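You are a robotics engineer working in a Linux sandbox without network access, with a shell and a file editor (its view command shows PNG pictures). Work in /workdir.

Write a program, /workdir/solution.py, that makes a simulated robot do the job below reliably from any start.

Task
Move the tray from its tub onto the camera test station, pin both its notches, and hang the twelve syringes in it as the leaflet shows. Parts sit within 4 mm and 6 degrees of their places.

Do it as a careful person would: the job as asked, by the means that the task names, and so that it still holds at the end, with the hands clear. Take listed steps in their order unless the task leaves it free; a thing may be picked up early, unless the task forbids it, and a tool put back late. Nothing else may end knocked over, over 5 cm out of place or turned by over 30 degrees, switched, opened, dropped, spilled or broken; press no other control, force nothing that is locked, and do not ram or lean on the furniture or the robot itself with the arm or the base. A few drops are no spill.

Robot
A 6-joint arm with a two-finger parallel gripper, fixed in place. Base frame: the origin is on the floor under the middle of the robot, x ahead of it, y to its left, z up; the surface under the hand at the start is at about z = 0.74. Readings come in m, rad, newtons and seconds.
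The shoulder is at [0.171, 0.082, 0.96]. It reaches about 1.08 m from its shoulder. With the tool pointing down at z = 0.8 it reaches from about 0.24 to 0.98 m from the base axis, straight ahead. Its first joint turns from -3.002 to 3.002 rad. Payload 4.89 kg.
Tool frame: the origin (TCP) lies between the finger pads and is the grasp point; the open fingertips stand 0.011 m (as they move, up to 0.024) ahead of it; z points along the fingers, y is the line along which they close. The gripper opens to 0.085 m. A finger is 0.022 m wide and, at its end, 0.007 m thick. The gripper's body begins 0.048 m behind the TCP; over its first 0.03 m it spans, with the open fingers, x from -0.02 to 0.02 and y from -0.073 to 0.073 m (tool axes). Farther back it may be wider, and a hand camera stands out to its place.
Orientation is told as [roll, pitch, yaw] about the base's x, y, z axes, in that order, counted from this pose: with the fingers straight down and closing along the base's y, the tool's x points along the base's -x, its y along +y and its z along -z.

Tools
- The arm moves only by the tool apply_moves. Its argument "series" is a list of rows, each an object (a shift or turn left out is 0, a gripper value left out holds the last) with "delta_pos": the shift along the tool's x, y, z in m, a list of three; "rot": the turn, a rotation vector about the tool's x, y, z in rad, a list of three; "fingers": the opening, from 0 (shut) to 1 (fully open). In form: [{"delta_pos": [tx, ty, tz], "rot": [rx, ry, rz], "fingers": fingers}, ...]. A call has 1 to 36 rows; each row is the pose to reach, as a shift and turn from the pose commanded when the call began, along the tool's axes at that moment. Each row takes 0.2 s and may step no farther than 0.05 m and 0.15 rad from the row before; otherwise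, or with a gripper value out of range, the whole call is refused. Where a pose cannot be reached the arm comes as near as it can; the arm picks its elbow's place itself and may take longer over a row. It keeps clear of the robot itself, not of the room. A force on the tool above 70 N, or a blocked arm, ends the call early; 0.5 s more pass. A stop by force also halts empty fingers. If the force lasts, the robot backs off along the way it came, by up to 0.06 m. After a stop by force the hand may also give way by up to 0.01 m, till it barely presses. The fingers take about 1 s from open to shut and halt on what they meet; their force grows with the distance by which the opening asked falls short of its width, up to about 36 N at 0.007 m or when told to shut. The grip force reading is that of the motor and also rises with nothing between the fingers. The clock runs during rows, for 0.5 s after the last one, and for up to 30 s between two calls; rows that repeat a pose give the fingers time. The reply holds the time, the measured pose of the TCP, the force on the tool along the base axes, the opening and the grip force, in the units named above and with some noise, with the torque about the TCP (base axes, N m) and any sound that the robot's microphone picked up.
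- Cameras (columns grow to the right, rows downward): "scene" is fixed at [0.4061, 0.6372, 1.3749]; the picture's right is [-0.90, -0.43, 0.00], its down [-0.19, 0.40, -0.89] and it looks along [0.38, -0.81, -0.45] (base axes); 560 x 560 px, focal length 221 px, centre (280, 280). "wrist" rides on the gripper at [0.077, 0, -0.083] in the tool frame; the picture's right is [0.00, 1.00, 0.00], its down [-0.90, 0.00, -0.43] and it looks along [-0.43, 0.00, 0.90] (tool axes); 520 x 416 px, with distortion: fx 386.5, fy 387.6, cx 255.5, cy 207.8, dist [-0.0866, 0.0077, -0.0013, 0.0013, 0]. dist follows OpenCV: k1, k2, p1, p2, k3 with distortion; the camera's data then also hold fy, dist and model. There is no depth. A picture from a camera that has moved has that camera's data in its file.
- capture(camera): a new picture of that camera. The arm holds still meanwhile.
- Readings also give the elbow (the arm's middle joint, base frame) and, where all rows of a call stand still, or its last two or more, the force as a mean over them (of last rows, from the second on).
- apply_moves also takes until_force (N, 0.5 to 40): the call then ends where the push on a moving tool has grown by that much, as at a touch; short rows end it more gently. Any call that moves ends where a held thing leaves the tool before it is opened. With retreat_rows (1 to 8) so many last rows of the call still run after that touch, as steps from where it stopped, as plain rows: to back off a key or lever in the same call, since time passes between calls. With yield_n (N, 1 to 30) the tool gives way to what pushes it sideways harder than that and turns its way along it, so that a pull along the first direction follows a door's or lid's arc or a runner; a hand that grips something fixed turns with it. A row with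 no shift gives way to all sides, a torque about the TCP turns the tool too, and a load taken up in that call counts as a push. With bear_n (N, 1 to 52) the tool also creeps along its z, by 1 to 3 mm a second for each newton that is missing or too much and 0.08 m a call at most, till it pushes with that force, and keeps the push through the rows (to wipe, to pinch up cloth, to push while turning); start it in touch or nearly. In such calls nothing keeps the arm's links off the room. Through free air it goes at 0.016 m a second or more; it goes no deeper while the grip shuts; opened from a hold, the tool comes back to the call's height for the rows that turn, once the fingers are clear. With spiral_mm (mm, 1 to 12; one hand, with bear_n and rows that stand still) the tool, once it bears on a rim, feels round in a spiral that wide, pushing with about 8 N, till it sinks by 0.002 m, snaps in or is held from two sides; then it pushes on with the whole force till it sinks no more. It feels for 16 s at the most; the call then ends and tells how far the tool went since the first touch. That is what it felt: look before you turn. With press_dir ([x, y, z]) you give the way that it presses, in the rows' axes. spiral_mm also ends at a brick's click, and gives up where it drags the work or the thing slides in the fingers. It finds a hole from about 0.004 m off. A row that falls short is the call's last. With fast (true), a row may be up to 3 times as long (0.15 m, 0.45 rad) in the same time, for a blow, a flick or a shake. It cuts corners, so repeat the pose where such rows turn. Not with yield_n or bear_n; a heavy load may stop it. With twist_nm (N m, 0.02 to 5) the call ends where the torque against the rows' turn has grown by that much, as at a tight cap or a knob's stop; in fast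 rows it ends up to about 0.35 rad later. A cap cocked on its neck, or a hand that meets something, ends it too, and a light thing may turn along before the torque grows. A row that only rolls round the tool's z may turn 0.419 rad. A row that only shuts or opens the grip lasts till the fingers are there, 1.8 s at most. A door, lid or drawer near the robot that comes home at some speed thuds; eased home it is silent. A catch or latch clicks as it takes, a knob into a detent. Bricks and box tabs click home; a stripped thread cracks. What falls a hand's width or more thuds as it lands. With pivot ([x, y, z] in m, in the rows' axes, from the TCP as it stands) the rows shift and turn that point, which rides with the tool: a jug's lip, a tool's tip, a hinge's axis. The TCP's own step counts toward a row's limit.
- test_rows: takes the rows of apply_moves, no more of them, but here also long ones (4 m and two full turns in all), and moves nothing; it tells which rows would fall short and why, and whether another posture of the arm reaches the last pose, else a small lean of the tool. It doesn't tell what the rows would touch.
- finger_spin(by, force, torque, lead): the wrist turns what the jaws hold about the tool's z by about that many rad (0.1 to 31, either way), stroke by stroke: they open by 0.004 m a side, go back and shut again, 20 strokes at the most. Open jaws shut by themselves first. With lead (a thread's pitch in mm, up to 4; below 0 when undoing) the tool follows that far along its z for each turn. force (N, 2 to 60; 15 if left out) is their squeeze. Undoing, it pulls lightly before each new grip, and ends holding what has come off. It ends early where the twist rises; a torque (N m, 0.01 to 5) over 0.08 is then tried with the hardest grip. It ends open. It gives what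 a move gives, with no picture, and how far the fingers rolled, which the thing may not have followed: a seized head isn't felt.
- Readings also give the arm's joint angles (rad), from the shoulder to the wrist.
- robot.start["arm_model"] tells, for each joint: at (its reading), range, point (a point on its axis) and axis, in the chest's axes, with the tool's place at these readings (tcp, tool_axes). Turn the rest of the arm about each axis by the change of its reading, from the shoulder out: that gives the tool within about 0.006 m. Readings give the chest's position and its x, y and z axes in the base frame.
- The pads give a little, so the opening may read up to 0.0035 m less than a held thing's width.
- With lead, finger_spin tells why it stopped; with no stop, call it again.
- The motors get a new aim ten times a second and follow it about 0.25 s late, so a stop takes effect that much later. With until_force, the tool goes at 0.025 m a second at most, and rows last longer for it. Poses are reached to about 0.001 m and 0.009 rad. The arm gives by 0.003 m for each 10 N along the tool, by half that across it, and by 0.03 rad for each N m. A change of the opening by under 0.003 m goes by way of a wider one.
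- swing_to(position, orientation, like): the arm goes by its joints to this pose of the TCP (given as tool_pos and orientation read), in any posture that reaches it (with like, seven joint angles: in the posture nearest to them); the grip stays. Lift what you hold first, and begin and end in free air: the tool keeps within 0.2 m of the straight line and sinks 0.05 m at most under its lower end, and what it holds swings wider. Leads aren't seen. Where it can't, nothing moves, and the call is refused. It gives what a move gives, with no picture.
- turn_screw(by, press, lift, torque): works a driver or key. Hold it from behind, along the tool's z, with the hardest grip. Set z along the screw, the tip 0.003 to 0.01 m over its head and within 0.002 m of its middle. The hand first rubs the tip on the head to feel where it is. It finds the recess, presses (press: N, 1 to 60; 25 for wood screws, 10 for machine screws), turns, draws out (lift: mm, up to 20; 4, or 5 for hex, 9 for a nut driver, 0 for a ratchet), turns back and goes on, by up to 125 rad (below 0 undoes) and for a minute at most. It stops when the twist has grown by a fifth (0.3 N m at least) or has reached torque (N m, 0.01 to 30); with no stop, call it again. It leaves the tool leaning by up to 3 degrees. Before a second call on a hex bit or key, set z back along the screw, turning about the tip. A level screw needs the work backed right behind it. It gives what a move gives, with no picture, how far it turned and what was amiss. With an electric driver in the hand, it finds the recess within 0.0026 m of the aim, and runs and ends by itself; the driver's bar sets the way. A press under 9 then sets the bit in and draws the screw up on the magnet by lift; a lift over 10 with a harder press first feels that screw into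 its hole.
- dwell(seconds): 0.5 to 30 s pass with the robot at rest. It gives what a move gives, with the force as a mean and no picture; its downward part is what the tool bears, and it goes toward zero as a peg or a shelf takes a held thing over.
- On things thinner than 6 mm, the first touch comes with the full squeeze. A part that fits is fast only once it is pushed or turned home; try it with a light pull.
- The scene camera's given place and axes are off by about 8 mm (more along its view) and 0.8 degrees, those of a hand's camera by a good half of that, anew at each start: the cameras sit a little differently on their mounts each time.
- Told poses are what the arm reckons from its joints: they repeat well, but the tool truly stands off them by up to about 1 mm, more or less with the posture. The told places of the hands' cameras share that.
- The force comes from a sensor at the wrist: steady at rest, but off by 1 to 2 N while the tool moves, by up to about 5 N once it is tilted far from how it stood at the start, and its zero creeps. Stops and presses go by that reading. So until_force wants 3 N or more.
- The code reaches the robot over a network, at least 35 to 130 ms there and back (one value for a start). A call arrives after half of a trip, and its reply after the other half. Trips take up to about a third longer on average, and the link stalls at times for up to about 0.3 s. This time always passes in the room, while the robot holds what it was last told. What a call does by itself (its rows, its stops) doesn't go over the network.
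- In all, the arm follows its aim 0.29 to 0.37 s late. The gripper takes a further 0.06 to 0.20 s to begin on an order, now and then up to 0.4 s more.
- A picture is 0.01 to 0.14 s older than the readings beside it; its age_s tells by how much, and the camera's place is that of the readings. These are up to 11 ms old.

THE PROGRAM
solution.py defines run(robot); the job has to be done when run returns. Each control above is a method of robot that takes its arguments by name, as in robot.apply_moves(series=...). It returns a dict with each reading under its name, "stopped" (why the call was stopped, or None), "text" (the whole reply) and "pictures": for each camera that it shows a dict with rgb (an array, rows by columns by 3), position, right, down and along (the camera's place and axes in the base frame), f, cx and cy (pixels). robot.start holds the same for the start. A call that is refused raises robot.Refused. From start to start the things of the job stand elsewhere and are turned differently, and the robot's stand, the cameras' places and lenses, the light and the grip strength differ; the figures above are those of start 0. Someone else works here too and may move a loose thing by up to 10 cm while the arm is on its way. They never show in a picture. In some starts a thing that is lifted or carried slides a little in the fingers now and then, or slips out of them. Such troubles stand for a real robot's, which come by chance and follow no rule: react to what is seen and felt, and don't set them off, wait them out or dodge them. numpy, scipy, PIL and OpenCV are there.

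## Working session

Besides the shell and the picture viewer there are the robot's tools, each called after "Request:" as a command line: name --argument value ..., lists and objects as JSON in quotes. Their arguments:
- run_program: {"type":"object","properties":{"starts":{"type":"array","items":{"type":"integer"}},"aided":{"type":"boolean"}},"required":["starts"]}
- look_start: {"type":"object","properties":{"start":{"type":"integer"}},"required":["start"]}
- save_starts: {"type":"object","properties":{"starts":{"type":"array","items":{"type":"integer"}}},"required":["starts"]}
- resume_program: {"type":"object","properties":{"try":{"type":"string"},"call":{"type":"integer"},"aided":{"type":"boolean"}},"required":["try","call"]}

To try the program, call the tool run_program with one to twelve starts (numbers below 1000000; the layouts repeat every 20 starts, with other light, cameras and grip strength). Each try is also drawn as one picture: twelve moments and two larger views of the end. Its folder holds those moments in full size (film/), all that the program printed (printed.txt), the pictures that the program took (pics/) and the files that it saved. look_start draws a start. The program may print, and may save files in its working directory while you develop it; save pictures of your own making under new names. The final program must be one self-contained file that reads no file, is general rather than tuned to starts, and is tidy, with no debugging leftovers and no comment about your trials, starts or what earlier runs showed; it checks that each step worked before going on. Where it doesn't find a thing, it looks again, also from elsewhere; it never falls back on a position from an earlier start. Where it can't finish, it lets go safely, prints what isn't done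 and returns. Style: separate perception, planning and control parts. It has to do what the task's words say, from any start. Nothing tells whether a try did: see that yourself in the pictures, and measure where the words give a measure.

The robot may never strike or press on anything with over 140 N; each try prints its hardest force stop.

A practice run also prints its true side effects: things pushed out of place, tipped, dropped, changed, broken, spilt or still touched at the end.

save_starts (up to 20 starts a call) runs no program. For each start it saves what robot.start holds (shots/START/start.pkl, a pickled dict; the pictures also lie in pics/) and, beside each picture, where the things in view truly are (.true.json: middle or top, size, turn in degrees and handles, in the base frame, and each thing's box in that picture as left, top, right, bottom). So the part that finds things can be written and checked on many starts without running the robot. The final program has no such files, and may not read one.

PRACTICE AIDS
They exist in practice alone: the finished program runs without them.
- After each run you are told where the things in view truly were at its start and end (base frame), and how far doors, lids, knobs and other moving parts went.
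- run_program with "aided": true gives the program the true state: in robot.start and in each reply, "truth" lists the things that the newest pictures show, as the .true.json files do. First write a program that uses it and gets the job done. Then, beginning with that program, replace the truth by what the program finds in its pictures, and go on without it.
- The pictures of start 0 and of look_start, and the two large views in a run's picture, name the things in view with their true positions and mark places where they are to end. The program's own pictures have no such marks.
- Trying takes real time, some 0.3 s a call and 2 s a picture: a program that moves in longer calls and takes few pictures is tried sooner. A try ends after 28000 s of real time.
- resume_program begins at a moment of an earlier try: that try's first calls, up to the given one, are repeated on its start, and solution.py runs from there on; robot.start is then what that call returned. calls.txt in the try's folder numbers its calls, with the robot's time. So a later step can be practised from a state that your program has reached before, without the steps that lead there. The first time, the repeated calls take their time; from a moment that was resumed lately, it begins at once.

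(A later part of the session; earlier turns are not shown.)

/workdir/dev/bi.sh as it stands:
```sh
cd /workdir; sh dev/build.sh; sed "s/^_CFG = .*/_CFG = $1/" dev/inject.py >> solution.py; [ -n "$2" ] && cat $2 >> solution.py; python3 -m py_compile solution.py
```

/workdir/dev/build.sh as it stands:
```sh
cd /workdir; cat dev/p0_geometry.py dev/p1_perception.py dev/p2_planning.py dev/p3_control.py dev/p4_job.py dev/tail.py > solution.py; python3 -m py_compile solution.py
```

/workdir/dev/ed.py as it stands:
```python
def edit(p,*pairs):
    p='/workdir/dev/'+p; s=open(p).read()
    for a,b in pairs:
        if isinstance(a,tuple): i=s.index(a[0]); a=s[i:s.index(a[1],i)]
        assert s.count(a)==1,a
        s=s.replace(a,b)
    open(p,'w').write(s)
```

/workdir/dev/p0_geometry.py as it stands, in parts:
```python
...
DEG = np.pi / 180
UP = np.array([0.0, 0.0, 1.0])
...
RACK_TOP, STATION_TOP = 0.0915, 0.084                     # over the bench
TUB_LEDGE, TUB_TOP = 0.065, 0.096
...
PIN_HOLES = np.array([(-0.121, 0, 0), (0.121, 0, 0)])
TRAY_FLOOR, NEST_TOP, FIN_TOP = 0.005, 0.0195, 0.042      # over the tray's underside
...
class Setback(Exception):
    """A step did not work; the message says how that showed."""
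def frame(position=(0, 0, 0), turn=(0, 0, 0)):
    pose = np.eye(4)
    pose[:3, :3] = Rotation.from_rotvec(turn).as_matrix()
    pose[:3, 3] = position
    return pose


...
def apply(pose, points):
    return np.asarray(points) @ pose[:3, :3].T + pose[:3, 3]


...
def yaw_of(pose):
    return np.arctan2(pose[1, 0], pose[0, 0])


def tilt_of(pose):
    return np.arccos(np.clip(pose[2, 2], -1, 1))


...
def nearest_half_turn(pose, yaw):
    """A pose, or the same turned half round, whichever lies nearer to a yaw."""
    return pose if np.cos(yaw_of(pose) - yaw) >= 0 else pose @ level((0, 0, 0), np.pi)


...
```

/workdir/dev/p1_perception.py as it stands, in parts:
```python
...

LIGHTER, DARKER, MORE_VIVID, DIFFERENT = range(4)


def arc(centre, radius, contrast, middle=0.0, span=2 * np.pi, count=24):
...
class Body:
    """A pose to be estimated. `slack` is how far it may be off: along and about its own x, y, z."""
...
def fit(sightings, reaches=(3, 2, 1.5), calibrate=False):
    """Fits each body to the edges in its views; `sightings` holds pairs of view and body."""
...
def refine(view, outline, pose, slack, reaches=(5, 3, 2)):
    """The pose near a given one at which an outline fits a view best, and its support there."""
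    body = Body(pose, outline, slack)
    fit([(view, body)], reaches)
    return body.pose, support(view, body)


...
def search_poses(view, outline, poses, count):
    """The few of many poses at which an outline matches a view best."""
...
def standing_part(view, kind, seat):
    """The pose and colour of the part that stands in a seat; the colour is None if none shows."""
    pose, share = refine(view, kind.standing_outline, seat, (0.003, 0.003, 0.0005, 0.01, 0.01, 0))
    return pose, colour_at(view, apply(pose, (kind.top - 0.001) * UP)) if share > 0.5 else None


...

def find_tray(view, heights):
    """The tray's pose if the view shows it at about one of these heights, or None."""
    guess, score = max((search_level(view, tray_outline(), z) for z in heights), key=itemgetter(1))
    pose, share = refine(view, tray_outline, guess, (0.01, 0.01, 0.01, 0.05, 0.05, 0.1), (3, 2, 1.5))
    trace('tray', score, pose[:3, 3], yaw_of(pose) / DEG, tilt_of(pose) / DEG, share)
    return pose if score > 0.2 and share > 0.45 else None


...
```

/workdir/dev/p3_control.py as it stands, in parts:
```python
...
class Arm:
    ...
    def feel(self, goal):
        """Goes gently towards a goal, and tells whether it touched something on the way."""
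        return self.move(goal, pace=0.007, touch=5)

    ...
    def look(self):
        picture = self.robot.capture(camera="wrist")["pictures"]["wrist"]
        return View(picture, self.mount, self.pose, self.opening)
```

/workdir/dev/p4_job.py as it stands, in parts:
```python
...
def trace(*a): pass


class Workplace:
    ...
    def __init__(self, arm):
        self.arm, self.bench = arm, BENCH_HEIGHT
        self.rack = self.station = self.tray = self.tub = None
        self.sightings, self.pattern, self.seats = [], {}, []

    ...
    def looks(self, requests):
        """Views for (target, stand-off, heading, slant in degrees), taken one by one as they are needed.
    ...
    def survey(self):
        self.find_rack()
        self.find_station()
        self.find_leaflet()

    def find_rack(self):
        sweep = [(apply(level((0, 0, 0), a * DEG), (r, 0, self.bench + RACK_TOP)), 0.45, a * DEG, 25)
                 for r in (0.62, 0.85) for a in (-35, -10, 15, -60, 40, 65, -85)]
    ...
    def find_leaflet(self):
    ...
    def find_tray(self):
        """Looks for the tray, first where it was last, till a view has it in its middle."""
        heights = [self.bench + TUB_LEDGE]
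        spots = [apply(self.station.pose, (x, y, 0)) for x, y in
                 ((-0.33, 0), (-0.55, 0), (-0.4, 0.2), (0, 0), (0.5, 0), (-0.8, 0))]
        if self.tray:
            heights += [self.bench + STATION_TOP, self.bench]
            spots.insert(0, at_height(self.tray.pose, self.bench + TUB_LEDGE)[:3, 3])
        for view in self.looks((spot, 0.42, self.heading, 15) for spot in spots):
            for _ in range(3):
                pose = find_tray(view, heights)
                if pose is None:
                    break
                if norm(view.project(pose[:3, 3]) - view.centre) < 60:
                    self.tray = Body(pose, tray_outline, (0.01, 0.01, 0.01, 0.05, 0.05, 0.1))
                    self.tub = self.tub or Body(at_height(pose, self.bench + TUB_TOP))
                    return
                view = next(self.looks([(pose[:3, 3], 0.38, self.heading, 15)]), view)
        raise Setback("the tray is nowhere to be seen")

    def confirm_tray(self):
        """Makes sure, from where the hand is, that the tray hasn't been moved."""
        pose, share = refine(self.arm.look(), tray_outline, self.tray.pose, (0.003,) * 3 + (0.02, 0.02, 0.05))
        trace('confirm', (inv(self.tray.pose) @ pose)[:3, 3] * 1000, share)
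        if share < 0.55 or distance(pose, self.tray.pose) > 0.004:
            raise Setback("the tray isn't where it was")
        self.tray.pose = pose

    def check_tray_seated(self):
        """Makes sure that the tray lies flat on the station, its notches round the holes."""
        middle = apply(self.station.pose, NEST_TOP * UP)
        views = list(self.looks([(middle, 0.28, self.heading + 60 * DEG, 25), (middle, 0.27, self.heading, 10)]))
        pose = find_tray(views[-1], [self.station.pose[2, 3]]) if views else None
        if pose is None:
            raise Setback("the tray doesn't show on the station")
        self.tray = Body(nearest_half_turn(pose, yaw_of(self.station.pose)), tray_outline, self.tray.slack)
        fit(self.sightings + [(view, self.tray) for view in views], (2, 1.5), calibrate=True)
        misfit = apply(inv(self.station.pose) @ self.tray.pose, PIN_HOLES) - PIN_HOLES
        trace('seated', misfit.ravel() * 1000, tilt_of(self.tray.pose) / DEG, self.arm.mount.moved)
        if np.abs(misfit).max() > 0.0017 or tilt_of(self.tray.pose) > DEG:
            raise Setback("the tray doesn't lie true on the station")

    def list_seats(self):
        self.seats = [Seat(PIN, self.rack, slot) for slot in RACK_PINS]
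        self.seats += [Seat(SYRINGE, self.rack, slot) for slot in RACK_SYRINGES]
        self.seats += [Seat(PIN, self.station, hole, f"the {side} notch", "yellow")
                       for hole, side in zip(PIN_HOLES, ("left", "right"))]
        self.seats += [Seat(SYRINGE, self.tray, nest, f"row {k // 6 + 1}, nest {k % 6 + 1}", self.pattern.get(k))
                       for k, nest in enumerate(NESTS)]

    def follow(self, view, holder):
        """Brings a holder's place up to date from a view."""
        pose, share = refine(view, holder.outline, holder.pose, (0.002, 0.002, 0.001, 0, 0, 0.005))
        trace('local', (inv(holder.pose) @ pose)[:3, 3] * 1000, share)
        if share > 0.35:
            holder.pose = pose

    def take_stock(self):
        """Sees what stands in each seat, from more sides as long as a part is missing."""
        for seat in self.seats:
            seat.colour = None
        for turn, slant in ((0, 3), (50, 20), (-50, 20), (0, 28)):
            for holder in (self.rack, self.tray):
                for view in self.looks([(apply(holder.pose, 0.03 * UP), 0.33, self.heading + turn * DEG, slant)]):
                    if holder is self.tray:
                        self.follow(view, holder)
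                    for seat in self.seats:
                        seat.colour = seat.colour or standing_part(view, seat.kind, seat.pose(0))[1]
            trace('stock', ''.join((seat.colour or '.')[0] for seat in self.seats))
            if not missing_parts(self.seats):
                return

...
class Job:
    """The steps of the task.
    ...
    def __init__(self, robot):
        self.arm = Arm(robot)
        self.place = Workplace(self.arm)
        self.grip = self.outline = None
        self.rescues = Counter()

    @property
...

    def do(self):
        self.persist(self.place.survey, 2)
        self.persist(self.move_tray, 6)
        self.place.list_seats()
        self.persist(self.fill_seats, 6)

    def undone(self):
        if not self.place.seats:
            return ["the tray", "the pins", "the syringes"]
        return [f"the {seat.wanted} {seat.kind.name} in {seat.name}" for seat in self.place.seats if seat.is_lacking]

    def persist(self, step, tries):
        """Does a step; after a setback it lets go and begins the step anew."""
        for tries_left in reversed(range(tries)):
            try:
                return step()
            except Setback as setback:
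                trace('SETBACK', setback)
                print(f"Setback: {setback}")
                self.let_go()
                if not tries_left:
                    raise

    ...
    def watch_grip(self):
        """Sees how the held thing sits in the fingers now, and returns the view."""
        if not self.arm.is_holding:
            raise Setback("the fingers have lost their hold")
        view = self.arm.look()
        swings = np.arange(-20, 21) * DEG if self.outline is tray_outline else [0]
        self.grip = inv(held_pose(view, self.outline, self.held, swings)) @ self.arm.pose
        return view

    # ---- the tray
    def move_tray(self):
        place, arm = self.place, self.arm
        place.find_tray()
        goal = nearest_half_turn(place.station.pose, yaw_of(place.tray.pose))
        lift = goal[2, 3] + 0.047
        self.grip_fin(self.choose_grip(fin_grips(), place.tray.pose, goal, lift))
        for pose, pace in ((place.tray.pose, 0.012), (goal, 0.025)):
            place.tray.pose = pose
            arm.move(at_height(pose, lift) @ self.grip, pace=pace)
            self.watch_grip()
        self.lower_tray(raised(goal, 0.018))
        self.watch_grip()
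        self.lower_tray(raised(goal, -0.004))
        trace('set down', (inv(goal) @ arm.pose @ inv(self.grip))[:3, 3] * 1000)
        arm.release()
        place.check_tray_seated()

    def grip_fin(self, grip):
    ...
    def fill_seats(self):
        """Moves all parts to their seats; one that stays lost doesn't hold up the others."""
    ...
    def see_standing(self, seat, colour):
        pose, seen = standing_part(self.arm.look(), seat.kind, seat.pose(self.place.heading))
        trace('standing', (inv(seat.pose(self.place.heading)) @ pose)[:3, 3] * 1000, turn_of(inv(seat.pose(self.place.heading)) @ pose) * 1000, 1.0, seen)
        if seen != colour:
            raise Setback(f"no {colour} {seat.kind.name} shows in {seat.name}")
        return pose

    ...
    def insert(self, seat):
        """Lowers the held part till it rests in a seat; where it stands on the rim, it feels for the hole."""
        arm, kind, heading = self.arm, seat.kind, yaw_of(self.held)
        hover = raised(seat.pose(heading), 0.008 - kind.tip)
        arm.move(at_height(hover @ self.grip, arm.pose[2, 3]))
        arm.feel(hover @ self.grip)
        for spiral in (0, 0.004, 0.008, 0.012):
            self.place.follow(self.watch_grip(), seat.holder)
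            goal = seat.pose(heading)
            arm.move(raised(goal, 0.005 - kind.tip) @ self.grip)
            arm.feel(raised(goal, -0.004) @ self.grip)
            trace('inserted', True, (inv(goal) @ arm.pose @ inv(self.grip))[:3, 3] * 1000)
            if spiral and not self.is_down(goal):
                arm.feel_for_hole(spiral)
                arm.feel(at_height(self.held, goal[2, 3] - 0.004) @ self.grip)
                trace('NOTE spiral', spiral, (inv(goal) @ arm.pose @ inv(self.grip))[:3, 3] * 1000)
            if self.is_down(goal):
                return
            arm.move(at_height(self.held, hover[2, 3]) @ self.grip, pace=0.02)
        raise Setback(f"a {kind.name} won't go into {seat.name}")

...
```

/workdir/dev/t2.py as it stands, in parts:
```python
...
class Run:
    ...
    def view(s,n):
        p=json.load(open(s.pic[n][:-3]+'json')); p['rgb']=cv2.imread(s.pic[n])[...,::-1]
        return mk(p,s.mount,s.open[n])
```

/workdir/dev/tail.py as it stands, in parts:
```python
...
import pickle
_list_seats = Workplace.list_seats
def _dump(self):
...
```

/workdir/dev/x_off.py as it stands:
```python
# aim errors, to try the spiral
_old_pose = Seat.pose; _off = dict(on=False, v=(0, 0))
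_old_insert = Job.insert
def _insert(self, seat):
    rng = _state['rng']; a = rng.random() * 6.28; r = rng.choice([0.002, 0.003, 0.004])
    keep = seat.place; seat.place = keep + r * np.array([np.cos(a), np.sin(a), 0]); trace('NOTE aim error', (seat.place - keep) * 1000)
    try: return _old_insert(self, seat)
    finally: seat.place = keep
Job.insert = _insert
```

```bash
cd /workdir; cat dev/ed.py; cat > tmp/e20.py <<'EOF'
exec(open('/workdir/dev/ed.py').read())
edit('p1_perception.py',
 ('''def find_tray(view, heights):''',
  '''def nearby_pose(view, outline, expected, play):
    """The pose of a thing that may have slid on its support by up to `play`, and its support in the view."""
    steps = np.linspace(-play, play, int(play / 0.00075) + 1)
    shifts = [expected @ frame((x, y, 0)) for x in steps for y in steps]
    shape = outline(apply(inv(expected), view.pose[:3, 3]))
    return max((refine(view, outline, guess, (0.002, 0.002, 0.001, 0, 0, 0.005))
                for guess in (expected, *search_poses(view, shape, shifts, 1))), key=itemgetter(1))


def find_tray(view, heights):'''),
 ('''    pose, share = refine(view, tray_outline, guess, (0.01, 0.01, 0.01, 0.05, 0.05, 0.1), (3, 2, 1.5))
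''', '''    pose, share = refine(view, tray_outline, guess, TRAY_SLACK, (3, 2, 1.5))
'''),
 ('''LIGHTER, DARKER, MORE_VIVID, DIFFERENT = range(4)
''', '''LIGHTER, DARKER, MORE_VIVID, DIFFERENT = range(4)
TRAY_SLACK = (0.01, 0.01, 0.01, 0.05, 0.05, 0.1)
'''))
edit('p4_job.py',
 ('''        self.rack = self.station = self.tray = self.tub = None
''', '''        self.rack = self.station = self.tub = None
        self.tray = Body(None, tray_outline)
'''),
 ('''        self.find_leaflet()

''', '''        self.find_leaflet()
        self.list_seats()

'''),
 ('''        if self.tray:
''', '''        if self.tray.pose is not None:
'''),
 ('''                    self.tray = Body(pose, tray_outline, (0.01, 0.01, 0.01, 0.05, 0.05, 0.1))
''', '''                    self.tray.pose = pose
'''),
 (('    def check_tray_seated(self):', '    def list_seats(self):'), '''    def tray_lies_true(self):
        """Looks whether the tray lies flat on the station, its notches round the holes."""
        middle = apply(self.station.pose, NEST_TOP * UP)
        views = list(self.looks([(middle, 0.28, self.heading + 60 * DEG, 25), (middle, 0.27, self.heading, 10)]))
        pose = find_tray(views[-1], [self.station.pose[2, 3]]) if views else None
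        if pose is None:
            return False
        tray = Body(nearest_half_turn(pose, yaw_of(self.station.pose)), tray_outline, TRAY_SLACK)
        fit(self.sightings + [(view, tray) for view in views], (2, 1.5), calibrate=True)
        self.tray.pose = tray.pose
        misfit = apply(inv(self.station.pose) @ tray.pose, PIN_HOLES) - PIN_HOLES
        trace('seated', misfit.ravel() * 1000, tilt_of(tray.pose) / DEG, self.arm.mount.moved)
        return np.abs(misfit).max() < 0.0017 and tilt_of(tray.pose) < DEG

'''),
 (('    def follow(self, view, holder):', '    def take_stock(self):'), '''    def follow(self, view, holder):
        """Brings a holder's place up to date from a view. The tray has some play between its pins."""
        pose, share = nearby_pose(view, holder.outline, holder.pose, 0.006 if holder is self.tray else 0)
        trace('local', (inv(holder.pose) @ pose)[:3, 3] * 1000, share)
        if share > 0.35:
            holder.pose = pose

'''),
 (('    def do(self):', '    def persist(self'), '''    def do(self):
        self.persist(self.place.survey, 2)
        self.persist(self.load_station, 10)

    def load_station(self):
        """Takes the steps in their order. Till a pin holds the tray, each new attempt looks at it again."""
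        place = self.place
        if not any(seat.colour for seat in place.seats if seat.holder is place.station):
            self.tray_is_set = self.tray_is_set and place.tray_lies_true()
        if not self.tray_is_set:
            self.move_tray()
        self.fill_seats()

    def undone(self):
        if not self.tray_is_set:
            return ["the tray on the station", "the pins", "the syringes"]
        return [f"the {seat.wanted} {seat.kind.name} in {seat.name}" for seat in self.place.seats if seat.is_lacking]

'''),
 ('''        self.rescues = Counter()
''', '''        self.tray_is_set = False
        self.rescues = Counter()
'''),
 ('''        place.check_tray_seated()
''', '''        self.tray_is_set = place.tray_lies_true()
        if not self.tray_is_set:
            raise Setback("the tray doesn't lie true on the station")
'''),
 ('''        pose, seen = standing_part(self.arm.look(), seat.kind, seat.pose(self.place.heading))
''', '''        pose, seen = self.place.inspect(self.arm.look(), [seat])[0]
'''),
 ('''        arm.feel(hover @ self.grip)
''', '''        if arm.feel(hover @ self.grip):
            raise Setback(f"something stands in the way to {seat.name}")
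'''))
edit('p4_job.py',
 ('''        pose, seen = self.place.inspect(self.arm.look(), [seat])[0]
''', '''        view = self.arm.look()
        if seat.holder is self.place.tray:
            self.place.follow(view, seat.holder)
        pose, seen = standing_part(view, seat.kind, seat.pose(self.place.heading))
'''))
s=open('/workdir/dev/tail.py').read()
s=s[:s.index('_list_seats = ')]+'''_fill = Job.fill_seats
def _dump(job):
    self = job.place
    pickle.dump(dict(bench=self.bench, rack=self.rack.pose, station=self.station.pose, tray=self.tray.pose, mount=self.arm.mount.pose, pattern=self.pattern, tub=self.tub.pose), open('state.pkl', 'wb'))
    _fill(job)
Job.fill_seats = _dump
'''
open('/workdir/dev/tail.py','w').write(s)
EOF
python3 tmp/e20.py; sh dev/bi.sh "dict(syringe=0, pin=0, tray=1.0, each=1, most=1, lift=0.25, seed=2, stop='pin')"; cat dev/summ.py
```

```text
def edit(p,*pairs):
    p='/workdir/dev/'+p; s=open(p).read()
    for a,b in pairs:
        if isinstance(a,tuple): i=s.index(a[0]); a=s[i:s.index(a[1],i)]
        assert s.count(a)==1,a
        s=s.replace(a,b)
    open(p,'w').write(s)
import sys,re,glob,numpy as np
def nums(s): return [float(x) for x in re.findall(r'-?\d+\.?\d*(?:e-?\d+)?',s)]
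for d in sys.argv[1:]:
    print('=====',d)
    L=open(d+'/log.txt').read().split('\n'); cur=''; last=''
    for i,l in enumerate(L):
        s=l.strip()
        if s.startswith('#'): last=s.split()[0]
        if s.startswith(('PIN','SYRINGE')): cur=s
        show=False
        if s.startswith('held'):
            n=nums(s); show=max(map(abs,n[:3]))>3 or max(map(abs,n[3:5]))>3 or n[6]<0.7
        elif s.startswith('inserted'):
            n=nums(s); show=n[2]>1.5 or 'False' in s
        elif s.startswith('standing'):
            n=nums(s); show=n[6]<0.7 or max(map(abs,n[:3]))>1.6
        elif s.startswith('local'):
            n=nums(s); show=n[3]<0.5 or max(map(abs,n[:3]))>1.5
        elif s.startswith('#'):
            show=('stopped' in s and 'as much as' not in s) or 'sound' in s or 'heard' in s or 'ended' in s
        elif s.startswith('TRUTH'):
            show='MOVED' in s or ('(' not in s and nums(s)[-1]>4)
        elif s.startswith(('SETBACK','Traceback','NOTE')): show=True
        if show: print(' ',cur[:16].ljust(16),last,s[:230])
    print('   last',last, open(d+'/printed.txt').read()[-300:])
```

Request:
run_program --starts '[1,2,3,4,5,6,7,8]' --aided true

```text
start 1: the program ran to its end; ended at 119 s after 72 calls; force stops 0; side effects: none; picture: runs/020_start1/film.png
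truly, at the start (base frame, m): wide-bore test tray middle [0.946, 0.162, 0.826], turned -105.0 degrees; locating pin middle [0.442, -0.18, 0.841], turned 45.0 degrees; locating pin middle [0.4, -0.223, 0.841], turned 45.0 degrees; red test syringe middle [0.612, -0.322, 0.815], turned 45.0 degrees; red test syringe middle [0.573, -0.283, 0.815], turned 45.0 degrees; red test syringe middle [0.534, -0.244, 0.815], turned 45.0 degrees; red test syringe middle [0.495, -0.205, 0.815], turned 45.0 degrees; blue test syringe middle [0.576, -0.357, 0.815], turned 45.0 degrees; blue test syringe middle [0.537, -0.318, 0.815], turned 45.0 degrees; blue test syringe middle [0.499, -0.279, 0.815], turned 45.0 degrees; blue test syringe middle [0.46, -0.24, 0.815], turned 45.0 degrees; green test syringe middle [0.541, -0.392, 0.815], turned 45.0 degrees; green test syringe middle [0.502, -0.354, 0.815], turned 45.0 degrees; green test syringe middle [0.463, -0.315, 0.815], turned 45.0 degrees; green test syringe middle [0.424, -0.276, 0.815], turned 45.0 degrees; green clean-room t-shirt middle [0.255, -0.686, 0.76], its own corners (two of the hem, then the upper outer ends) [[0.02, -0.582, 0.742], [0.22, -0.611, 0.741], [0.287, -0.673, 0.758], [0.049, -0.52, 0.745]], the middle of its top edge [0.302, -0.589, 0.747], 24% lying open
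truly, at the end (base frame, m): wide-bore test tray middle [0.69, -0.088, 0.845], turned -135.0 degrees; locating pin middle [0.442, -0.18, 0.841], turned 45.0 degrees; locating pin middle [0.4, -0.223, 0.841], turned 45.0 degrees; red test syringe middle [0.612, -0.322, 0.815], turned 45.0 degrees; red test syringe middle [0.573, -0.283, 0.815], turned 45.0 degrees; red test syringe middle [0.534, -0.244, 0.815], turned 45.0 degrees; red test syringe middle [0.495, -0.205, 0.815], turned 45.0 degrees; blue test syringe middle [0.576, -0.357, 0.815], turned 45.0 degrees; blue test syringe middle [0.537, -0.318, 0.815], turned 45.0 degrees; blue test syringe middle [0.499, -0.279, 0.815], turned 45.0 degrees; blue test syringe middle [0.46, -0.24, 0.815], turned 45.0 degrees; green test syringe middle [0.541, -0.392, 0.815], turned 45.0 degrees; green test syringe middle [0.502, -0.354, 0.815], turned 45.0 degrees; green test syringe middle [0.463, -0.315, 0.815], turned 45.0 degrees; green test syringe middle [0.424, -0.276, 0.815], turned 45.0 degrees; leaflet middle [0.883, -0.412, 0.873], turned -130.0 degrees
Setback: the held thing left the tool (injected)
stopped as planned

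start 2: the program ran to its end; ended at 122 s after 69 calls; force stops 0; side effects: none; picture: runs/020_start2/film.png
truly, at the start (base frame, m): wide-bore test tray middle [0.98, -0.095, 0.826], turned -135.0 degrees; locating pin middle [0.477, -0.357, 0.841], turned 45.0 degrees; locating pin middle [0.435, -0.4, 0.841], turned 45.0 degrees; red test syringe middle [0.647, -0.499, 0.815], turned 45.0 degrees; red test syringe middle [0.608, -0.46, 0.815], turned 45.0 degrees; red test syringe middle [0.569, -0.421, 0.815], turned 45.0 degrees; red test syringe middle [0.53, -0.382, 0.815], turned 45.0 degrees; blue test syringe middle [0.612, -0.534, 0.815], turned 45.0 degrees; blue test syringe middle [0.573, -0.495, 0.815], turned 45.0 degrees; blue test syringe middle [0.534, -0.456, 0.815], turned 45.0 degrees; blue test syringe middle [0.495, -0.417, 0.815], turned 45.0 degrees; green test syringe middle [0.576, -0.569, 0.815], turned 45.0 degrees; green test syringe middle [0.537, -0.53, 0.815], turned 45.0 degrees; green test syringe middle [0.499, -0.491, 0.815], turned 45.0 degrees; green test syringe middle [0.46, -0.453, 0.815], turned 45.0 degrees
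truly, at the end (base frame, m): wide-bore test tray middle [0.724, -0.265, 0.845], turned -135.0 degrees; locating pin middle [0.477, -0.357, 0.841], turned 45.0 degrees; locating pin middle [0.435, -0.4, 0.841], turned 45.0 degrees; red test syringe middle [0.647, -0.499, 0.815], turned 45.0 degrees; red test syringe middle [0.608, -0.46, 0.815], turned 45.0 degrees; red test syringe middle [0.569, -0.421, 0.815], turned 45.0 degrees; red test syringe middle [0.53, -0.382, 0.815], turned 45.0 degrees; blue test syringe middle [0.612, -0.534, 0.815], turned 45.0 degrees; blue test syringe middle [0.573, -0.495, 0.815], turned 45.0 degrees; blue test syringe middle [0.534, -0.456, 0.815], turned 45.0 degrees; blue test syringe middle [0.495, -0.417, 0.815], turned 45.0 degrees; green test syringe middle [0.576, -0.569, 0.815], turned 45.0 degrees; green test syringe middle [0.537, -0.53, 0.815], turned 45.0 degrees; green test syringe middle [0.499, -0.491, 0.815], turned 45.0 degrees; test tray tub middle [0.98, -0.095, 0.788], turned -135.0 degrees; leaflet middle [0.917, -0.544, 0.873], turned -139.0 degrees
Setback: the held thing left the tool (injected)
stopped as planned

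start 3: the program ran to its end; ended at 124 s after 75 calls; force stops 0; side effects: none; picture: runs/020_start3/film.png
truly, at the start (base frame, m): wide-bore test tray middle [0.974, 0.125, 0.826], turned -150.0 degrees; locating pin middle [0.442, -0.18, 0.841], turned 45.0 degrees; locating pin middle [0.4, -0.223, 0.841], turned 45.0 degrees; red test syringe middle [0.612, -0.322, 0.815], turned 45.0 degrees; red test syringe middle [0.573, -0.283, 0.815], turned 45.0 degrees; red test syringe middle [0.534, -0.244, 0.815], turned 45.0 degrees; red test syringe middle [0.495, -0.205, 0.815], turned 45.0 degrees; blue test syringe middle [0.576, -0.357, 0.815], turned 45.0 degrees; blue test syringe middle [0.537, -0.318, 0.815], turned 45.0 degrees; blue test syringe middle [0.499, -0.279, 0.815], turned 45.0 degrees; blue test syringe middle [0.46, -0.24, 0.815], turned 45.0 degrees; green test syringe middle [0.541, -0.392, 0.815], turned 45.0 degrees; green test syringe middle [0.502, -0.354, 0.815], turned 45.0 degrees; green test syringe middle [0.463, -0.315, 0.815], turned 45.0 degrees; green test syringe middle [0.424, -0.276, 0.815], turned 45.0 degrees
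truly, at the end (base frame, m): wide-bore test tray middle [0.689, -0.089, 0.845], turned -135.0 degrees; locating pin middle [0.442, -0.18, 0.841], turned 45.0 degrees; locating pin middle [0.4, -0.223, 0.841], turned 45.0 degrees; red test syringe middle [0.612, -0.322, 0.815], turned 45.0 degrees; red test syringe middle [0.573, -0.283, 0.815], turned 45.0 degrees; red test syringe middle [0.534, -0.244, 0.815], turned 45.0 degrees; red test syringe middle [0.495, -0.205, 0.815], turned 45.0 degrees; blue test syringe middle [0.576, -0.357, 0.815], turned 45.0 degrees; blue test syringe middle [0.537, -0.318, 0.815], turned 45.0 degrees; blue test syringe middle [0.499, -0.279, 0.815], turned 45.0 degrees; blue test syringe middle [0.46, -0.24, 0.815], turned 45.0 degrees; green test syringe middle [0.541, -0.392, 0.815], turned 45.0 degrees; green test syringe middle [0.502, -0.354, 0.815], turned 45.0 degrees; green test syringe middle [0.463, -0.315, 0.815], turned 45.0 degrees; green test syringe middle [0.424, -0.276, 0.815], turned 45.0 degrees; leaflet middle [0.877, -0.363, 0.873], turned -151.0 degrees
Setback: the held thing left the tool (injected)
stopped as planned

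start 4: the program ran to its end; ended at 121 s after 71 calls; force stops 0; side effects: none; picture: runs/020_start4/film.png
truly, at the start (base frame, m): wide-bore test tray middle [0.925, 0.099, 0.826], turned -132.0 degrees; locating pin middle [0.407, -0.216, 0.841], turned 45.0 degrees; locating pin middle [0.364, -0.258, 0.841], turned 45.0 degrees; red test syringe middle [0.576, -0.357, 0.815], turned 45.0 degrees; red test syringe middle [0.537, -0.318, 0.815], turned 45.0 degrees; red test syringe middle [0.499, -0.279, 0.815], turned 45.0 degrees; red test syringe middle [0.46, -0.24, 0.815], turned 45.0 degrees; blue test syringe middle [0.541, -0.392, 0.815], turned 45.0 degrees; blue test syringe middle [0.502, -0.354, 0.815], turned 45.0 degrees; blue test syringe middle [0.463, -0.315, 0.815], turned 45.0 degrees; blue test syringe middle [0.424, -0.276, 0.815], turned 45.0 degrees; green test syringe middle [0.506, -0.428, 0.815], turned 45.0 degrees; green test syringe middle [0.467, -0.389, 0.815], turned 45.0 degrees; green test syringe middle [0.428, -0.35, 0.815], turned 45.0 degrees; green test syringe middle [0.389, -0.311, 0.815], turned 45.0 degrees
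truly, at the end (base frame, m): wide-bore test tray middle [0.655, -0.123, 0.845], turned -135.0 degrees; locating pin middle [0.407, -0.216, 0.841], turned 45.0 degrees; locating pin middle [0.364, -0.258, 0.841], turned 45.0 degrees; red test syringe middle [0.576, -0.357, 0.815], turned 45.0 degrees; red test syringe middle [0.537, -0.318, 0.815], turned 45.0 degrees; red test syringe middle [0.499, -0.279, 0.815], turned 45.0 degrees; red test syringe middle [0.46, -0.24, 0.815], turned 45.0 degrees; blue test syringe middle [0.541, -0.392, 0.815], turned 45.0 degrees; blue test syringe middle [0.502, -0.354, 0.815], turned 45.0 degrees; blue test syringe middle [0.463, -0.315, 0.815], turned 45.0 degrees; green test syringe middle [0.506, -0.428, 0.815], turned 45.0 degrees; green test syringe middle [0.389, -0.311, 0.815], turned 45.0 degrees; leaflet middle [0.96, -0.281, 0.873], turned -123.0 degrees
Setback: the held thing left the tool (injected)
stopped as planned

start 5: the program ran to its end; ended at 128 s after 80 calls; force stops 0; side effects: none; picture: runs/020_start5/film.png
truly, at the start (base frame, m): wide-bore test tray middle [0.988, 0.048, 0.826], turned -132.0 degrees; locating pin middle [0.477, -0.286, 0.841], turned 45.0 degrees; locating pin middle [0.435, -0.329, 0.841], turned 45.0 degrees; red test syringe middle [0.647, -0.428, 0.815], turned 45.0 degrees; red test syringe middle [0.608, -0.389, 0.815], turned 45.0 degrees; red test syringe middle [0.569, -0.35, 0.815], turned 45.0 degrees; red test syringe middle [0.53, -0.311, 0.815], turned 45.0 degrees; blue test syringe middle [0.612, -0.463, 0.815], turned 45.0 degrees; blue test syringe middle [0.573, -0.424, 0.815], turned 45.0 degrees; blue test syringe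 middle [0.495, -0.346, 0.815], turned 45.0 degrees; green test syringe middle [0.576, -0.499, 0.815], turned 45.0 degrees; green test syringe middle [0.537, -0.46, 0.815], turned 45.0 degrees; green test syringe middle [0.499, -0.421, 0.815], turned 45.0 degrees; green test syringe middle [0.46, -0.382, 0.815], turned 45.0 degrees; green clean-room t-shirt middle [0.291, -0.792, 0.76], its own corners (two of the hem, then the upper outer ends) [[0.055, -0.688, 0.742], [0.255, -0.717, 0.741], [0.322, -0.779, 0.758], [0.085, -0.626, 0.745]], the middle of its top edge [0.338, -0.695, 0.747], 24% lying open
truly, at the end (base frame, m): wide-bore test tray middle [0.725, -0.195, 0.845], turned -135.0 degrees; locating pin middle [0.477, -0.286, 0.841], turned 45.0 degrees; locating pin middle [0.435, -0.329, 0.841], turned 45.0 degrees; red test syringe middle [0.647, -0.428, 0.815], turned 45.0 degrees; red test syringe middle [0.608, -0.389, 0.815], turned 45.0 degrees; red test syringe middle [0.569, -0.35, 0.815], turned 45.0 degrees; red test syringe middle [0.53, -0.311, 0.815], turned 45.0 degrees; blue test syringe middle [0.612, -0.463, 0.815], turned 45.0 degrees; blue test syringe middle [0.573, -0.424, 0.815], turned 45.0 degrees; blue test syringe middle [0.534, -0.385, 0.815], turned 45.0 degrees; blue test syringe middle [0.495, -0.346, 0.815], turned 45.0 degrees; green test syringe middle [0.46, -0.382, 0.815], turned 45.0 degrees; leaflet middle [1.023, -0.369, 0.873], turned -148.0 degrees
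Setback: the held thing left the tool (injected)
stopped as planned

start 6: the program ran to its end; ended at 129 s after 77 calls; force stops 0; side effects: none; picture: runs/020_start6/film.png
truly, at the start (base frame, m): wide-bore test tray middle [0.877, 0.065, 0.826], turned -143.0 degrees; locating pin middle [0.407, -0.286, 0.841], turned 45.0 degrees; locating pin middle [0.364, -0.329, 0.841], turned 45.0 degrees; red test syringe middle [0.576, -0.428, 0.815], turned 45.0 degrees; red test syringe middle [0.537, -0.389, 0.815], turned 45.0 degrees; red test syringe middle [0.499, -0.35, 0.815], turned 45.0 degrees; red test syringe middle [0.46, -0.311, 0.815], turned 45.0 degrees; blue test syringe middle [0.541, -0.463, 0.815], turned 45.0 degrees; blue test syringe middle [0.502, -0.424, 0.815], turned 45.0 degrees; blue test syringe middle [0.463, -0.385, 0.815], turned 45.0 degrees; blue test syringe middle [0.424, -0.346, 0.815], turned 45.0 degrees; green test syringe middle [0.506, -0.499, 0.815], turned 45.0 degrees; green test syringe middle [0.467, -0.46, 0.815], turned 45.0 degrees; green test syringe middle [0.428, -0.421, 0.815], turned 45.0 degrees; green test syringe middle [0.389, -0.382, 0.815], turned 45.0 degrees
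truly, at the end (base frame, m): wide-bore test tray middle [0.654, -0.195, 0.845], turned -135.0 degrees; locating pin middle [0.407, -0.286, 0.841], turned 45.0 degrees; red test syringe middle [0.576, -0.428, 0.815], turned 45.0 degrees; red test syringe middle [0.537, -0.389, 0.815], turned 45.0 degrees; red test syringe middle [0.499, -0.35, 0.815], turned 45.0 degrees; red test syringe middle [0.46, -0.311, 0.815], turned 45.0 degrees; blue test syringe middle [0.541, -0.463, 0.815], turned 45.0 degrees; blue test syringe middle [0.502, -0.424, 0.815], turned 45.0 degrees; blue test syringe middle [0.463, -0.385, 0.815], turned 45.0 degrees; blue test syringe middle [0.424, -0.346, 0.815], turned 45.0 degrees; green test syringe middle [0.506, -0.499, 0.815], turned 45.0 degrees; leaflet middle [0.832, -0.502, 0.873], turned -141.0 degrees
Setback: the held thing left the tool (injected)
stopped as planned

start 7: the program ran to its end; ended at 137 s after 78 calls; force stops 0; side effects: none; picture: runs/020_start7/film.png
truly, at the start (base frame, m): wide-bore test tray middle [1.053, 0.119, 0.826], turned -145.0 degrees; locating pin middle [0.548, -0.216, 0.841], turned 45.0 degrees; locating pin middle [0.506, -0.258, 0.841], turned 45.0 degrees; red test syringe middle [0.679, -0.318, 0.815], turned 45.0 degrees; red test syringe middle [0.64, -0.279, 0.815], turned 45.0 degrees; red test syringe middle [0.601, -0.241, 0.815], turned 45.0 degrees; blue test syringe middle [0.643, -0.354, 0.815], turned 45.0 degrees; blue test syringe middle [0.605, -0.315, 0.815], turned 45.0 degrees; blue test syringe middle [0.566, -0.276, 0.815], turned 45.0 degrees; green test syringe middle [0.647, -0.428, 0.815], turned 45.0 degrees; green test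 syringe middle [0.608, -0.389, 0.815], turned 45.0 degrees; green test syringe middle [0.569, -0.35, 0.815], turned 45.0 degrees; green test syringe middle [0.53, -0.311, 0.815], turned 45.0 degrees
truly, at the end (base frame, m): wide-bore test tray middle [0.795, -0.124, 0.845], turned -135.0 degrees; locating pin middle [0.548, -0.216, 0.841], turned 45.0 degrees; locating pin middle [0.506, -0.258, 0.841], turned 45.0 degrees; red test syringe middle [0.718, -0.357, 0.815], turned 45.0 degrees; red test syringe middle [0.679, -0.318, 0.815], turned 45.0 degrees; red test syringe middle [0.64, -0.279, 0.815], turned 45.0 degrees; red test syringe middle [0.601, -0.241, 0.815], turned 45.0 degrees; blue test syringe middle [0.682, -0.393, 0.815], turned 45.0 degrees; blue test syringe middle [0.643, -0.354, 0.815], turned 45.0 degrees; blue test syringe middle [0.605, -0.315, 0.815], turned 45.0 degrees; blue test syringe middle [0.566, -0.276, 0.815], turned 45.0 degrees; green test syringe middle [0.647, -0.428, 0.815], turned 45.0 degrees; green test syringe middle [0.608, -0.389, 0.815], turned 45.0 degrees; green test syringe middle [0.569, -0.35, 0.815], turned 45.0 degrees; green test syringe middle [0.53, -0.311, 0.815], turned 45.0 degrees; leaflet middle [1.098, -0.31, 0.873], turned -127.0 degrees
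Setback: the held thing left the tool (injected)
stopped as planned

start 8: the program ran to its end; ended at 122 s after 74 calls; force stops 0; side effects: none; picture: runs/020_start8/film.png
truly, at the start (base frame, m): wide-bore test tray middle [0.909, 0.071, 0.826], turned -123.0 degrees; locating pin middle [0.407, -0.216, 0.841], turned 45.0 degrees; locating pin middle [0.364, -0.258, 0.841], turned 45.0 degrees; red test syringe middle [0.576, -0.357, 0.815], turned 45.0 degrees; red test syringe middle [0.537, -0.318, 0.815], turned 45.0 degrees; red test syringe middle [0.499, -0.279, 0.815], turned 45.0 degrees; red test syringe middle [0.46, -0.24, 0.815], turned 45.0 degrees; blue test syringe middle [0.502, -0.354, 0.815], turned 45.0 degrees; blue test syringe middle [0.463, -0.315, 0.815], turned 45.0 degrees; blue test syringe middle [0.424, -0.276, 0.815], turned 45.0 degrees; green test syringe middle [0.506, -0.428, 0.815], turned 45.0 degrees; green test syringe middle [0.467, -0.389, 0.815], turned 45.0 degrees; green test syringe middle [0.428, -0.35, 0.815], turned 45.0 degrees; green test syringe middle [0.389, -0.311, 0.815], turned 45.0 degrees
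truly, at the end (base frame, m): wide-bore test tray middle [0.653, -0.124, 0.845], turned -135.0 degrees; locating pin middle [0.407, -0.216, 0.841], turned 45.0 degrees; locating pin middle [0.364, -0.258, 0.841], turned 45.0 degrees; red test syringe middle [0.576, -0.357, 0.815], turned 45.0 degrees; red test syringe middle [0.537, -0.318, 0.815], turned 45.0 degrees; red test syringe middle [0.499, -0.279, 0.815], turned 45.0 degrees; red test syringe middle [0.46, -0.24, 0.815], turned 45.0 degrees; blue test syringe middle [0.541, -0.392, 0.815], turned 45.0 degrees; blue test syringe middle [0.502, -0.354, 0.815], turned 45.0 degrees; blue test syringe middle [0.463, -0.315, 0.815], turned 45.0 degrees; blue test syringe middle [0.424, -0.276, 0.815], turned 45.0 degrees; green test syringe middle [0.467, -0.389, 0.815], turned 45.0 degrees; green test syringe middle [0.428, -0.35, 0.815], turned 45.0 degrees; green test syringe middle [0.389, -0.311, 0.815], turned 45.0 degrees; leaflet middle [0.868, -0.388, 0.873], turned -145.0 degrees; test tray tub middle [0.909, 0.071, 0.788], turned -123.0 degrees
Setback: the held thing left the tool (injected)
stopped as planned
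```

```bash
cd /workdir; for d in runs/020_start*; do echo == $d; grep -E "NOTE|^tray|MOVED|seated|confirm" $d/log.txt | awk 'f||/NOTE/{f=1;print}' | cut -c1-150 | head -9; done
```

```text
== runs/020_start1
NOTE injected drop tray tray 0 lift
tray 0.659 [0.9466 0.1622 0.806 ] 74.56 0.186 0.884
confirm [-0.5278 -0.2774 -0.5793] 0.926
confirm [ 0.3131 -0.0104  0.1229] 0.979
tray 0.658 [ 0.6902 -0.0873  0.8245] 44.855 0.236 0.993
seated [-0.9235  0.1891  0.1148 -0.9236  0.0471 -0.0865] 0.127 [ 0.0067 -0.0017 -0.0083 -0.0018  0.0018  0.0079]
== runs/020_start2
NOTE injected drop tray tray 4 lift
tray 0.663 [ 0.9793 -0.0939  0.8058] 44.519 0.074 0.844
confirm [ 0.0774 -0.5625 -0.1927] 0.972
confirm [0.0126 0.0905 0.1644] 0.997
tray 0.71 [ 0.7241 -0.2636  0.825 ] 44.623 0.22 0.999
seated [ 0.378  -0.1835  0.6992  0.3735 -0.7742 -0.6537] 0.349 [ 0.0009 -0.0001  0.0009 -0.0096 -0.0044 -0.0019]
== runs/020_start3
NOTE injected drop tray tray 19 flat
tray 0.67 [ 0.7013 -0.076   0.8249] 44.831 0.106 0.973
confirm [ 0.231  -0.4804 -0.321 ] 0.955
confirm [ 0.1548 -0.0067  0.2526] 0.968
tray 0.665 [ 0.6889 -0.0897  0.8246] 44.989 0.115 0.995
seated [ 0.0357 -0.1971  0.1127  0.0347  0.489   0.1355] 0.066 [-0.0054  0.0029  0.0018 -0.0103 -0.0034 -0.0008]
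== runs/020_start4
NOTE injected drop tray tray 18 flat
tray 0.704 [ 0.6784 -0.1005  0.8252] 44.486 0.235 0.983
confirm [-0.3204  0.1523 -0.2551] 0.968
confirm [-0.3337  0.2538  0.1653] 0.984
tray 0.665 [ 0.6561 -0.1229  0.8246] 44.808 0.069 0.997
seated [-1.0424 -0.3198  0.0974 -1.043   0.1032 -0.2287] 0.141 [-0.0019  0.0008  0.0046  0.0022 -0.0032 -0.0006]
== runs/020_start5
NOTE injected drop tray tray 6 flat
tray 0.249 [ 0.8689 -0.0751  0.8334] 47.105 0.725 0.498
tray 0.482 [ 0.9359 -0.0009  0.8365] 47.375 0.149 0.949
tray 0.51 [ 0.936  -0.0011  0.8363] 47.403 0.076 0.958
confirm [-0.1434 -0.3621 -0.4008] 0.98
confirm [-0.0541  0.2844  0.0683] 0.979
tray 0.685 [ 0.725  -0.1947  0.824 ] 44.887 0.189 0.997
seated [-0.0834  0.7968 -0.0182 -0.0854 -0.0881 -0.4548] 0.152 [ 0.0004 -0.0001 -0.0114  0.0002  0.0019 -0.0066]
== runs/020_start6
NOTE injected drop tray tray 10 flat
tray 0.457 [ 0.7463 -0.0826  0.8362] 39.816 0.908 0.792
      TRUTH MOVED test tray tub ([0.876, 0.065, 0.788], -143.0, 0)
tray 0.559 [ 0.772  -0.0607  0.8366] 39.795 0.849 0.956
confirm [-0.1607 -0.1368 -0.4075] 0.966
confirm [-0.0227  0.2144  0.3239] 0.968
tray 0.672 [ 0.6547 -0.195   0.8247] 44.542 0.191 0.995
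seated [ 0.2924  0.9503  0.3054  0.2883 -0.4454  0.0748] 0.098 [-0.0004 -0.0011 -0.0047  0.0015 -0.0059 -0.0046]
== runs/020_start7
NOTE injected drop tray tray 8 flat
tray 0.346 [0.9425 0.0168 0.8358] 37.929 0.256 0.688
tray 0.471 [0.9683 0.0378 0.8362] 37.905 0.067 0.779
confirm [ 0.119  -0.1068 -0.0668] 0.974
confirm [-0.0472 -0.1704  0.1772] 0.97
tray 0.668 [ 0.7962 -0.1233  0.8242] 45.034 0.168 0.982
seated [-0.2705 -0.7965  0.7202 -0.2719 -0.0045  0.5052] 0.114 [-0.0017  0.0006 -0.0088 -0.0037  0.0001  0.0069]
== runs/020_start8
NOTE injected drop tray tray 7 flat
tray 0.31 [ 0.8201 -0.008   0.8372] 53.781 0.194 0.706
tray 0.546 [0.84   0.0197 0.8372] 53.786 0.15 0.975
confirm [ 0.4004 -0.1014 -0.2099] 0.971
confirm [0.0917 0.0767 0.0575] 0.992
tray 0.682 [ 0.6534 -0.1241  0.825 ] 44.993 0.178 0.995
seated [ 0.898  -0.1971 -0.2021  0.8977  0.1512 -0.2422] 0.136 [-0.003  -0.0013 -0.0042 -0.0021  0.0019 -0.0079]
```

```bash
cd /workdir; python3 - <<'EOF'
exec(open('/workdir/dev/ed.py').read())
edit('p4_job.py', ('heights += [self.bench + STATION_TOP, self.bench]','heights += [self.bench + height for height in (0, STATION_TOP, TUB_TOP)]'))
EOF
sh dev/bi.sh "dict(syringe=0, pin=0, tray=0, each=1, most=1, lift=0.25, seed=2)" dev/x_off.py
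```

```text
(no output)
```

Request:
run_program --starts '[3,16]' --aided true

```text
start 3: the program ran to its end; ended at 715 s after 377 calls; force stops 0; side effects: none; picture: runs/021_start3/film.png
truly, at the start (base frame, m): wide-bore test tray middle [0.974, 0.125, 0.826], turned -150.0 degrees; locating pin middle [0.442, -0.18, 0.841], turned 45.0 degrees; locating pin middle [0.4, -0.223, 0.841], turned 45.0 degrees; red test syringe middle [0.612, -0.322, 0.815], turned 45.0 degrees; red test syringe middle [0.573, -0.283, 0.815], turned 45.0 degrees; red test syringe middle [0.534, -0.244, 0.815], turned 45.0 degrees; red test syringe middle [0.495, -0.205, 0.815], turned 45.0 degrees; blue test syringe middle [0.576, -0.357, 0.815], turned 45.0 degrees; blue test syringe middle [0.537, -0.318, 0.815], turned 45.0 degrees; blue test syringe middle [0.499, -0.279, 0.815], turned 45.0 degrees; blue test syringe middle [0.46, -0.24, 0.815], turned 45.0 degrees; green test syringe middle [0.541, -0.392, 0.815], turned 45.0 degrees; green test syringe middle [0.502, -0.354, 0.815], turned 45.0 degrees; green test syringe middle [0.463, -0.315, 0.815], turned 45.0 degrees; green test syringe middle [0.424, -0.276, 0.815], turned 45.0 degrees
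truly, at the end (base frame, m): wide-bore test tray middle [0.69, -0.088, 0.845], turned -134.0 degrees; locating pin middle [0.776, -0.003, 0.834], turned 59.0 degrees; locating pin middle [0.603, -0.174, 0.834], turned 57.0 degrees; red test syringe middle [0.676, -0.004, 0.827], turned 47.0 degrees; red test syringe middle [0.636, -0.106, 0.827], turned 48.0 degrees; red test syringe middle [0.697, -0.118, 0.827], turned 46.0 degrees; red test syringe middle [0.797, -0.075, 0.827], turned 48.0 degrees; blue test syringe middle [0.582, -0.101, 0.827], turned 46.0 degrees; blue test syringe middle [0.731, -0.009, 0.827], turned 45.0 degrees; blue test syringe middle [0.649, -0.166, 0.827], turned 46.0 degrees; blue test syringe middle [0.75, -0.123, 0.827], turned 46.0 degrees; green test syringe middle [0.629, -0.052, 0.827], turned 45.0 degrees; green test syringe middle [0.684, -0.057, 0.827], turned 46.0 degrees; green test syringe middle [0.744, -0.069, 0.827], turned 46.0 degrees; green test syringe middle [0.702, -0.171, 0.827], turned 47.0 degrees; leaflet middle [0.877, -0.363, 0.873], turned -151.0 degrees
Done: the tray is pinned on the station and holds the syringes as the leaflet shows.

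start 16: the program ran to its end; ended at 658 s after 359 calls; force stops 0; side effects: none; picture: runs/021_start16/film.png
truly, at the start (base frame, m): wide-bore test tray middle [0.652, 0.209, 0.826], turned -101.0 degrees; locating pin middle [0.49, -0.365, 0.841], turned 90.0 degrees; red test syringe middle [0.71, -0.345, 0.815], turned 90.0 degrees; red test syringe middle [0.655, -0.345, 0.815], turned 90.0 degrees; red test syringe middle [0.6, -0.345, 0.815], turned 90.0 degrees; red test syringe middle [0.545, -0.345, 0.815], turned 90.0 degrees; blue test syringe middle [0.71, -0.395, 0.815], turned 90.0 degrees; test tray tub middle [0.652, 0.209, 0.788], turned -101.0 degrees
truly, at the end (base frame, m): wide-bore test tray middle [0.599, -0.123, 0.845], turned -90.0 degrees; locating pin middle [0.6, -0.003, 0.834], turned 88.0 degrees; locating pin middle [0.6, -0.246, 0.834], turned 96.0 degrees; red test syringe middle [0.531, -0.071, 0.827], turned 85.0 degrees; red test syringe middle [0.573, -0.174, 0.827], turned 93.0 degrees; red test syringe middle [0.626, -0.139, 0.827], turned 92.0 degrees; red test syringe middle [0.667, -0.038, 0.827], turned 90.0 degrees; blue test syringe middle [0.53, -0.208, 0.827], turned 90.0 degrees; blue test syringe middle [0.574, -0.038, 0.827], turned 90.0 degrees; blue test syringe middle [0.625, -0.207, 0.827], turned 91.0 degrees; blue test syringe middle [0.667, -0.106, 0.827], turned 90.0 degrees; green test syringe middle [0.531, -0.139, 0.827], turned 90.0 degrees; green test syringe middle [0.573, -0.106, 0.827], turned 91.0 degrees; green test syringe middle [0.626, -0.072, 0.827], turned 90.0 degrees; green test syringe middle [0.667, -0.173, 0.827], turned 90.0 degrees; leaflet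 middle [0.933, -0.046, 0.873], turned -87.0 degrees
Done: the tray is pinned on the station and holds the syringes as the leaflet shows.
```

```bash
cd /workdir; for d in runs/021_start*; do echo == $d; grep -cE "SETBACK" $d/log.txt; grep -c "NOTE spiral" $d/log.txt;  grep "^local" $d/log.txt | awk '{print $NF}' | sort -n | head -5 | tr '\n' ' '; done; sh dev/bi.sh "dict(syringe=0, pin=0.8, tray=0, each=1, most=1, lift=0.15, seed=5, stop='syringe')"
```

```text
== runs/021_start16
0
7
0.439 0.518 0.526 0.55 0.616 == runs/021_start3
0
10
0.441 0.576 0.612 0.636 0.636 
```

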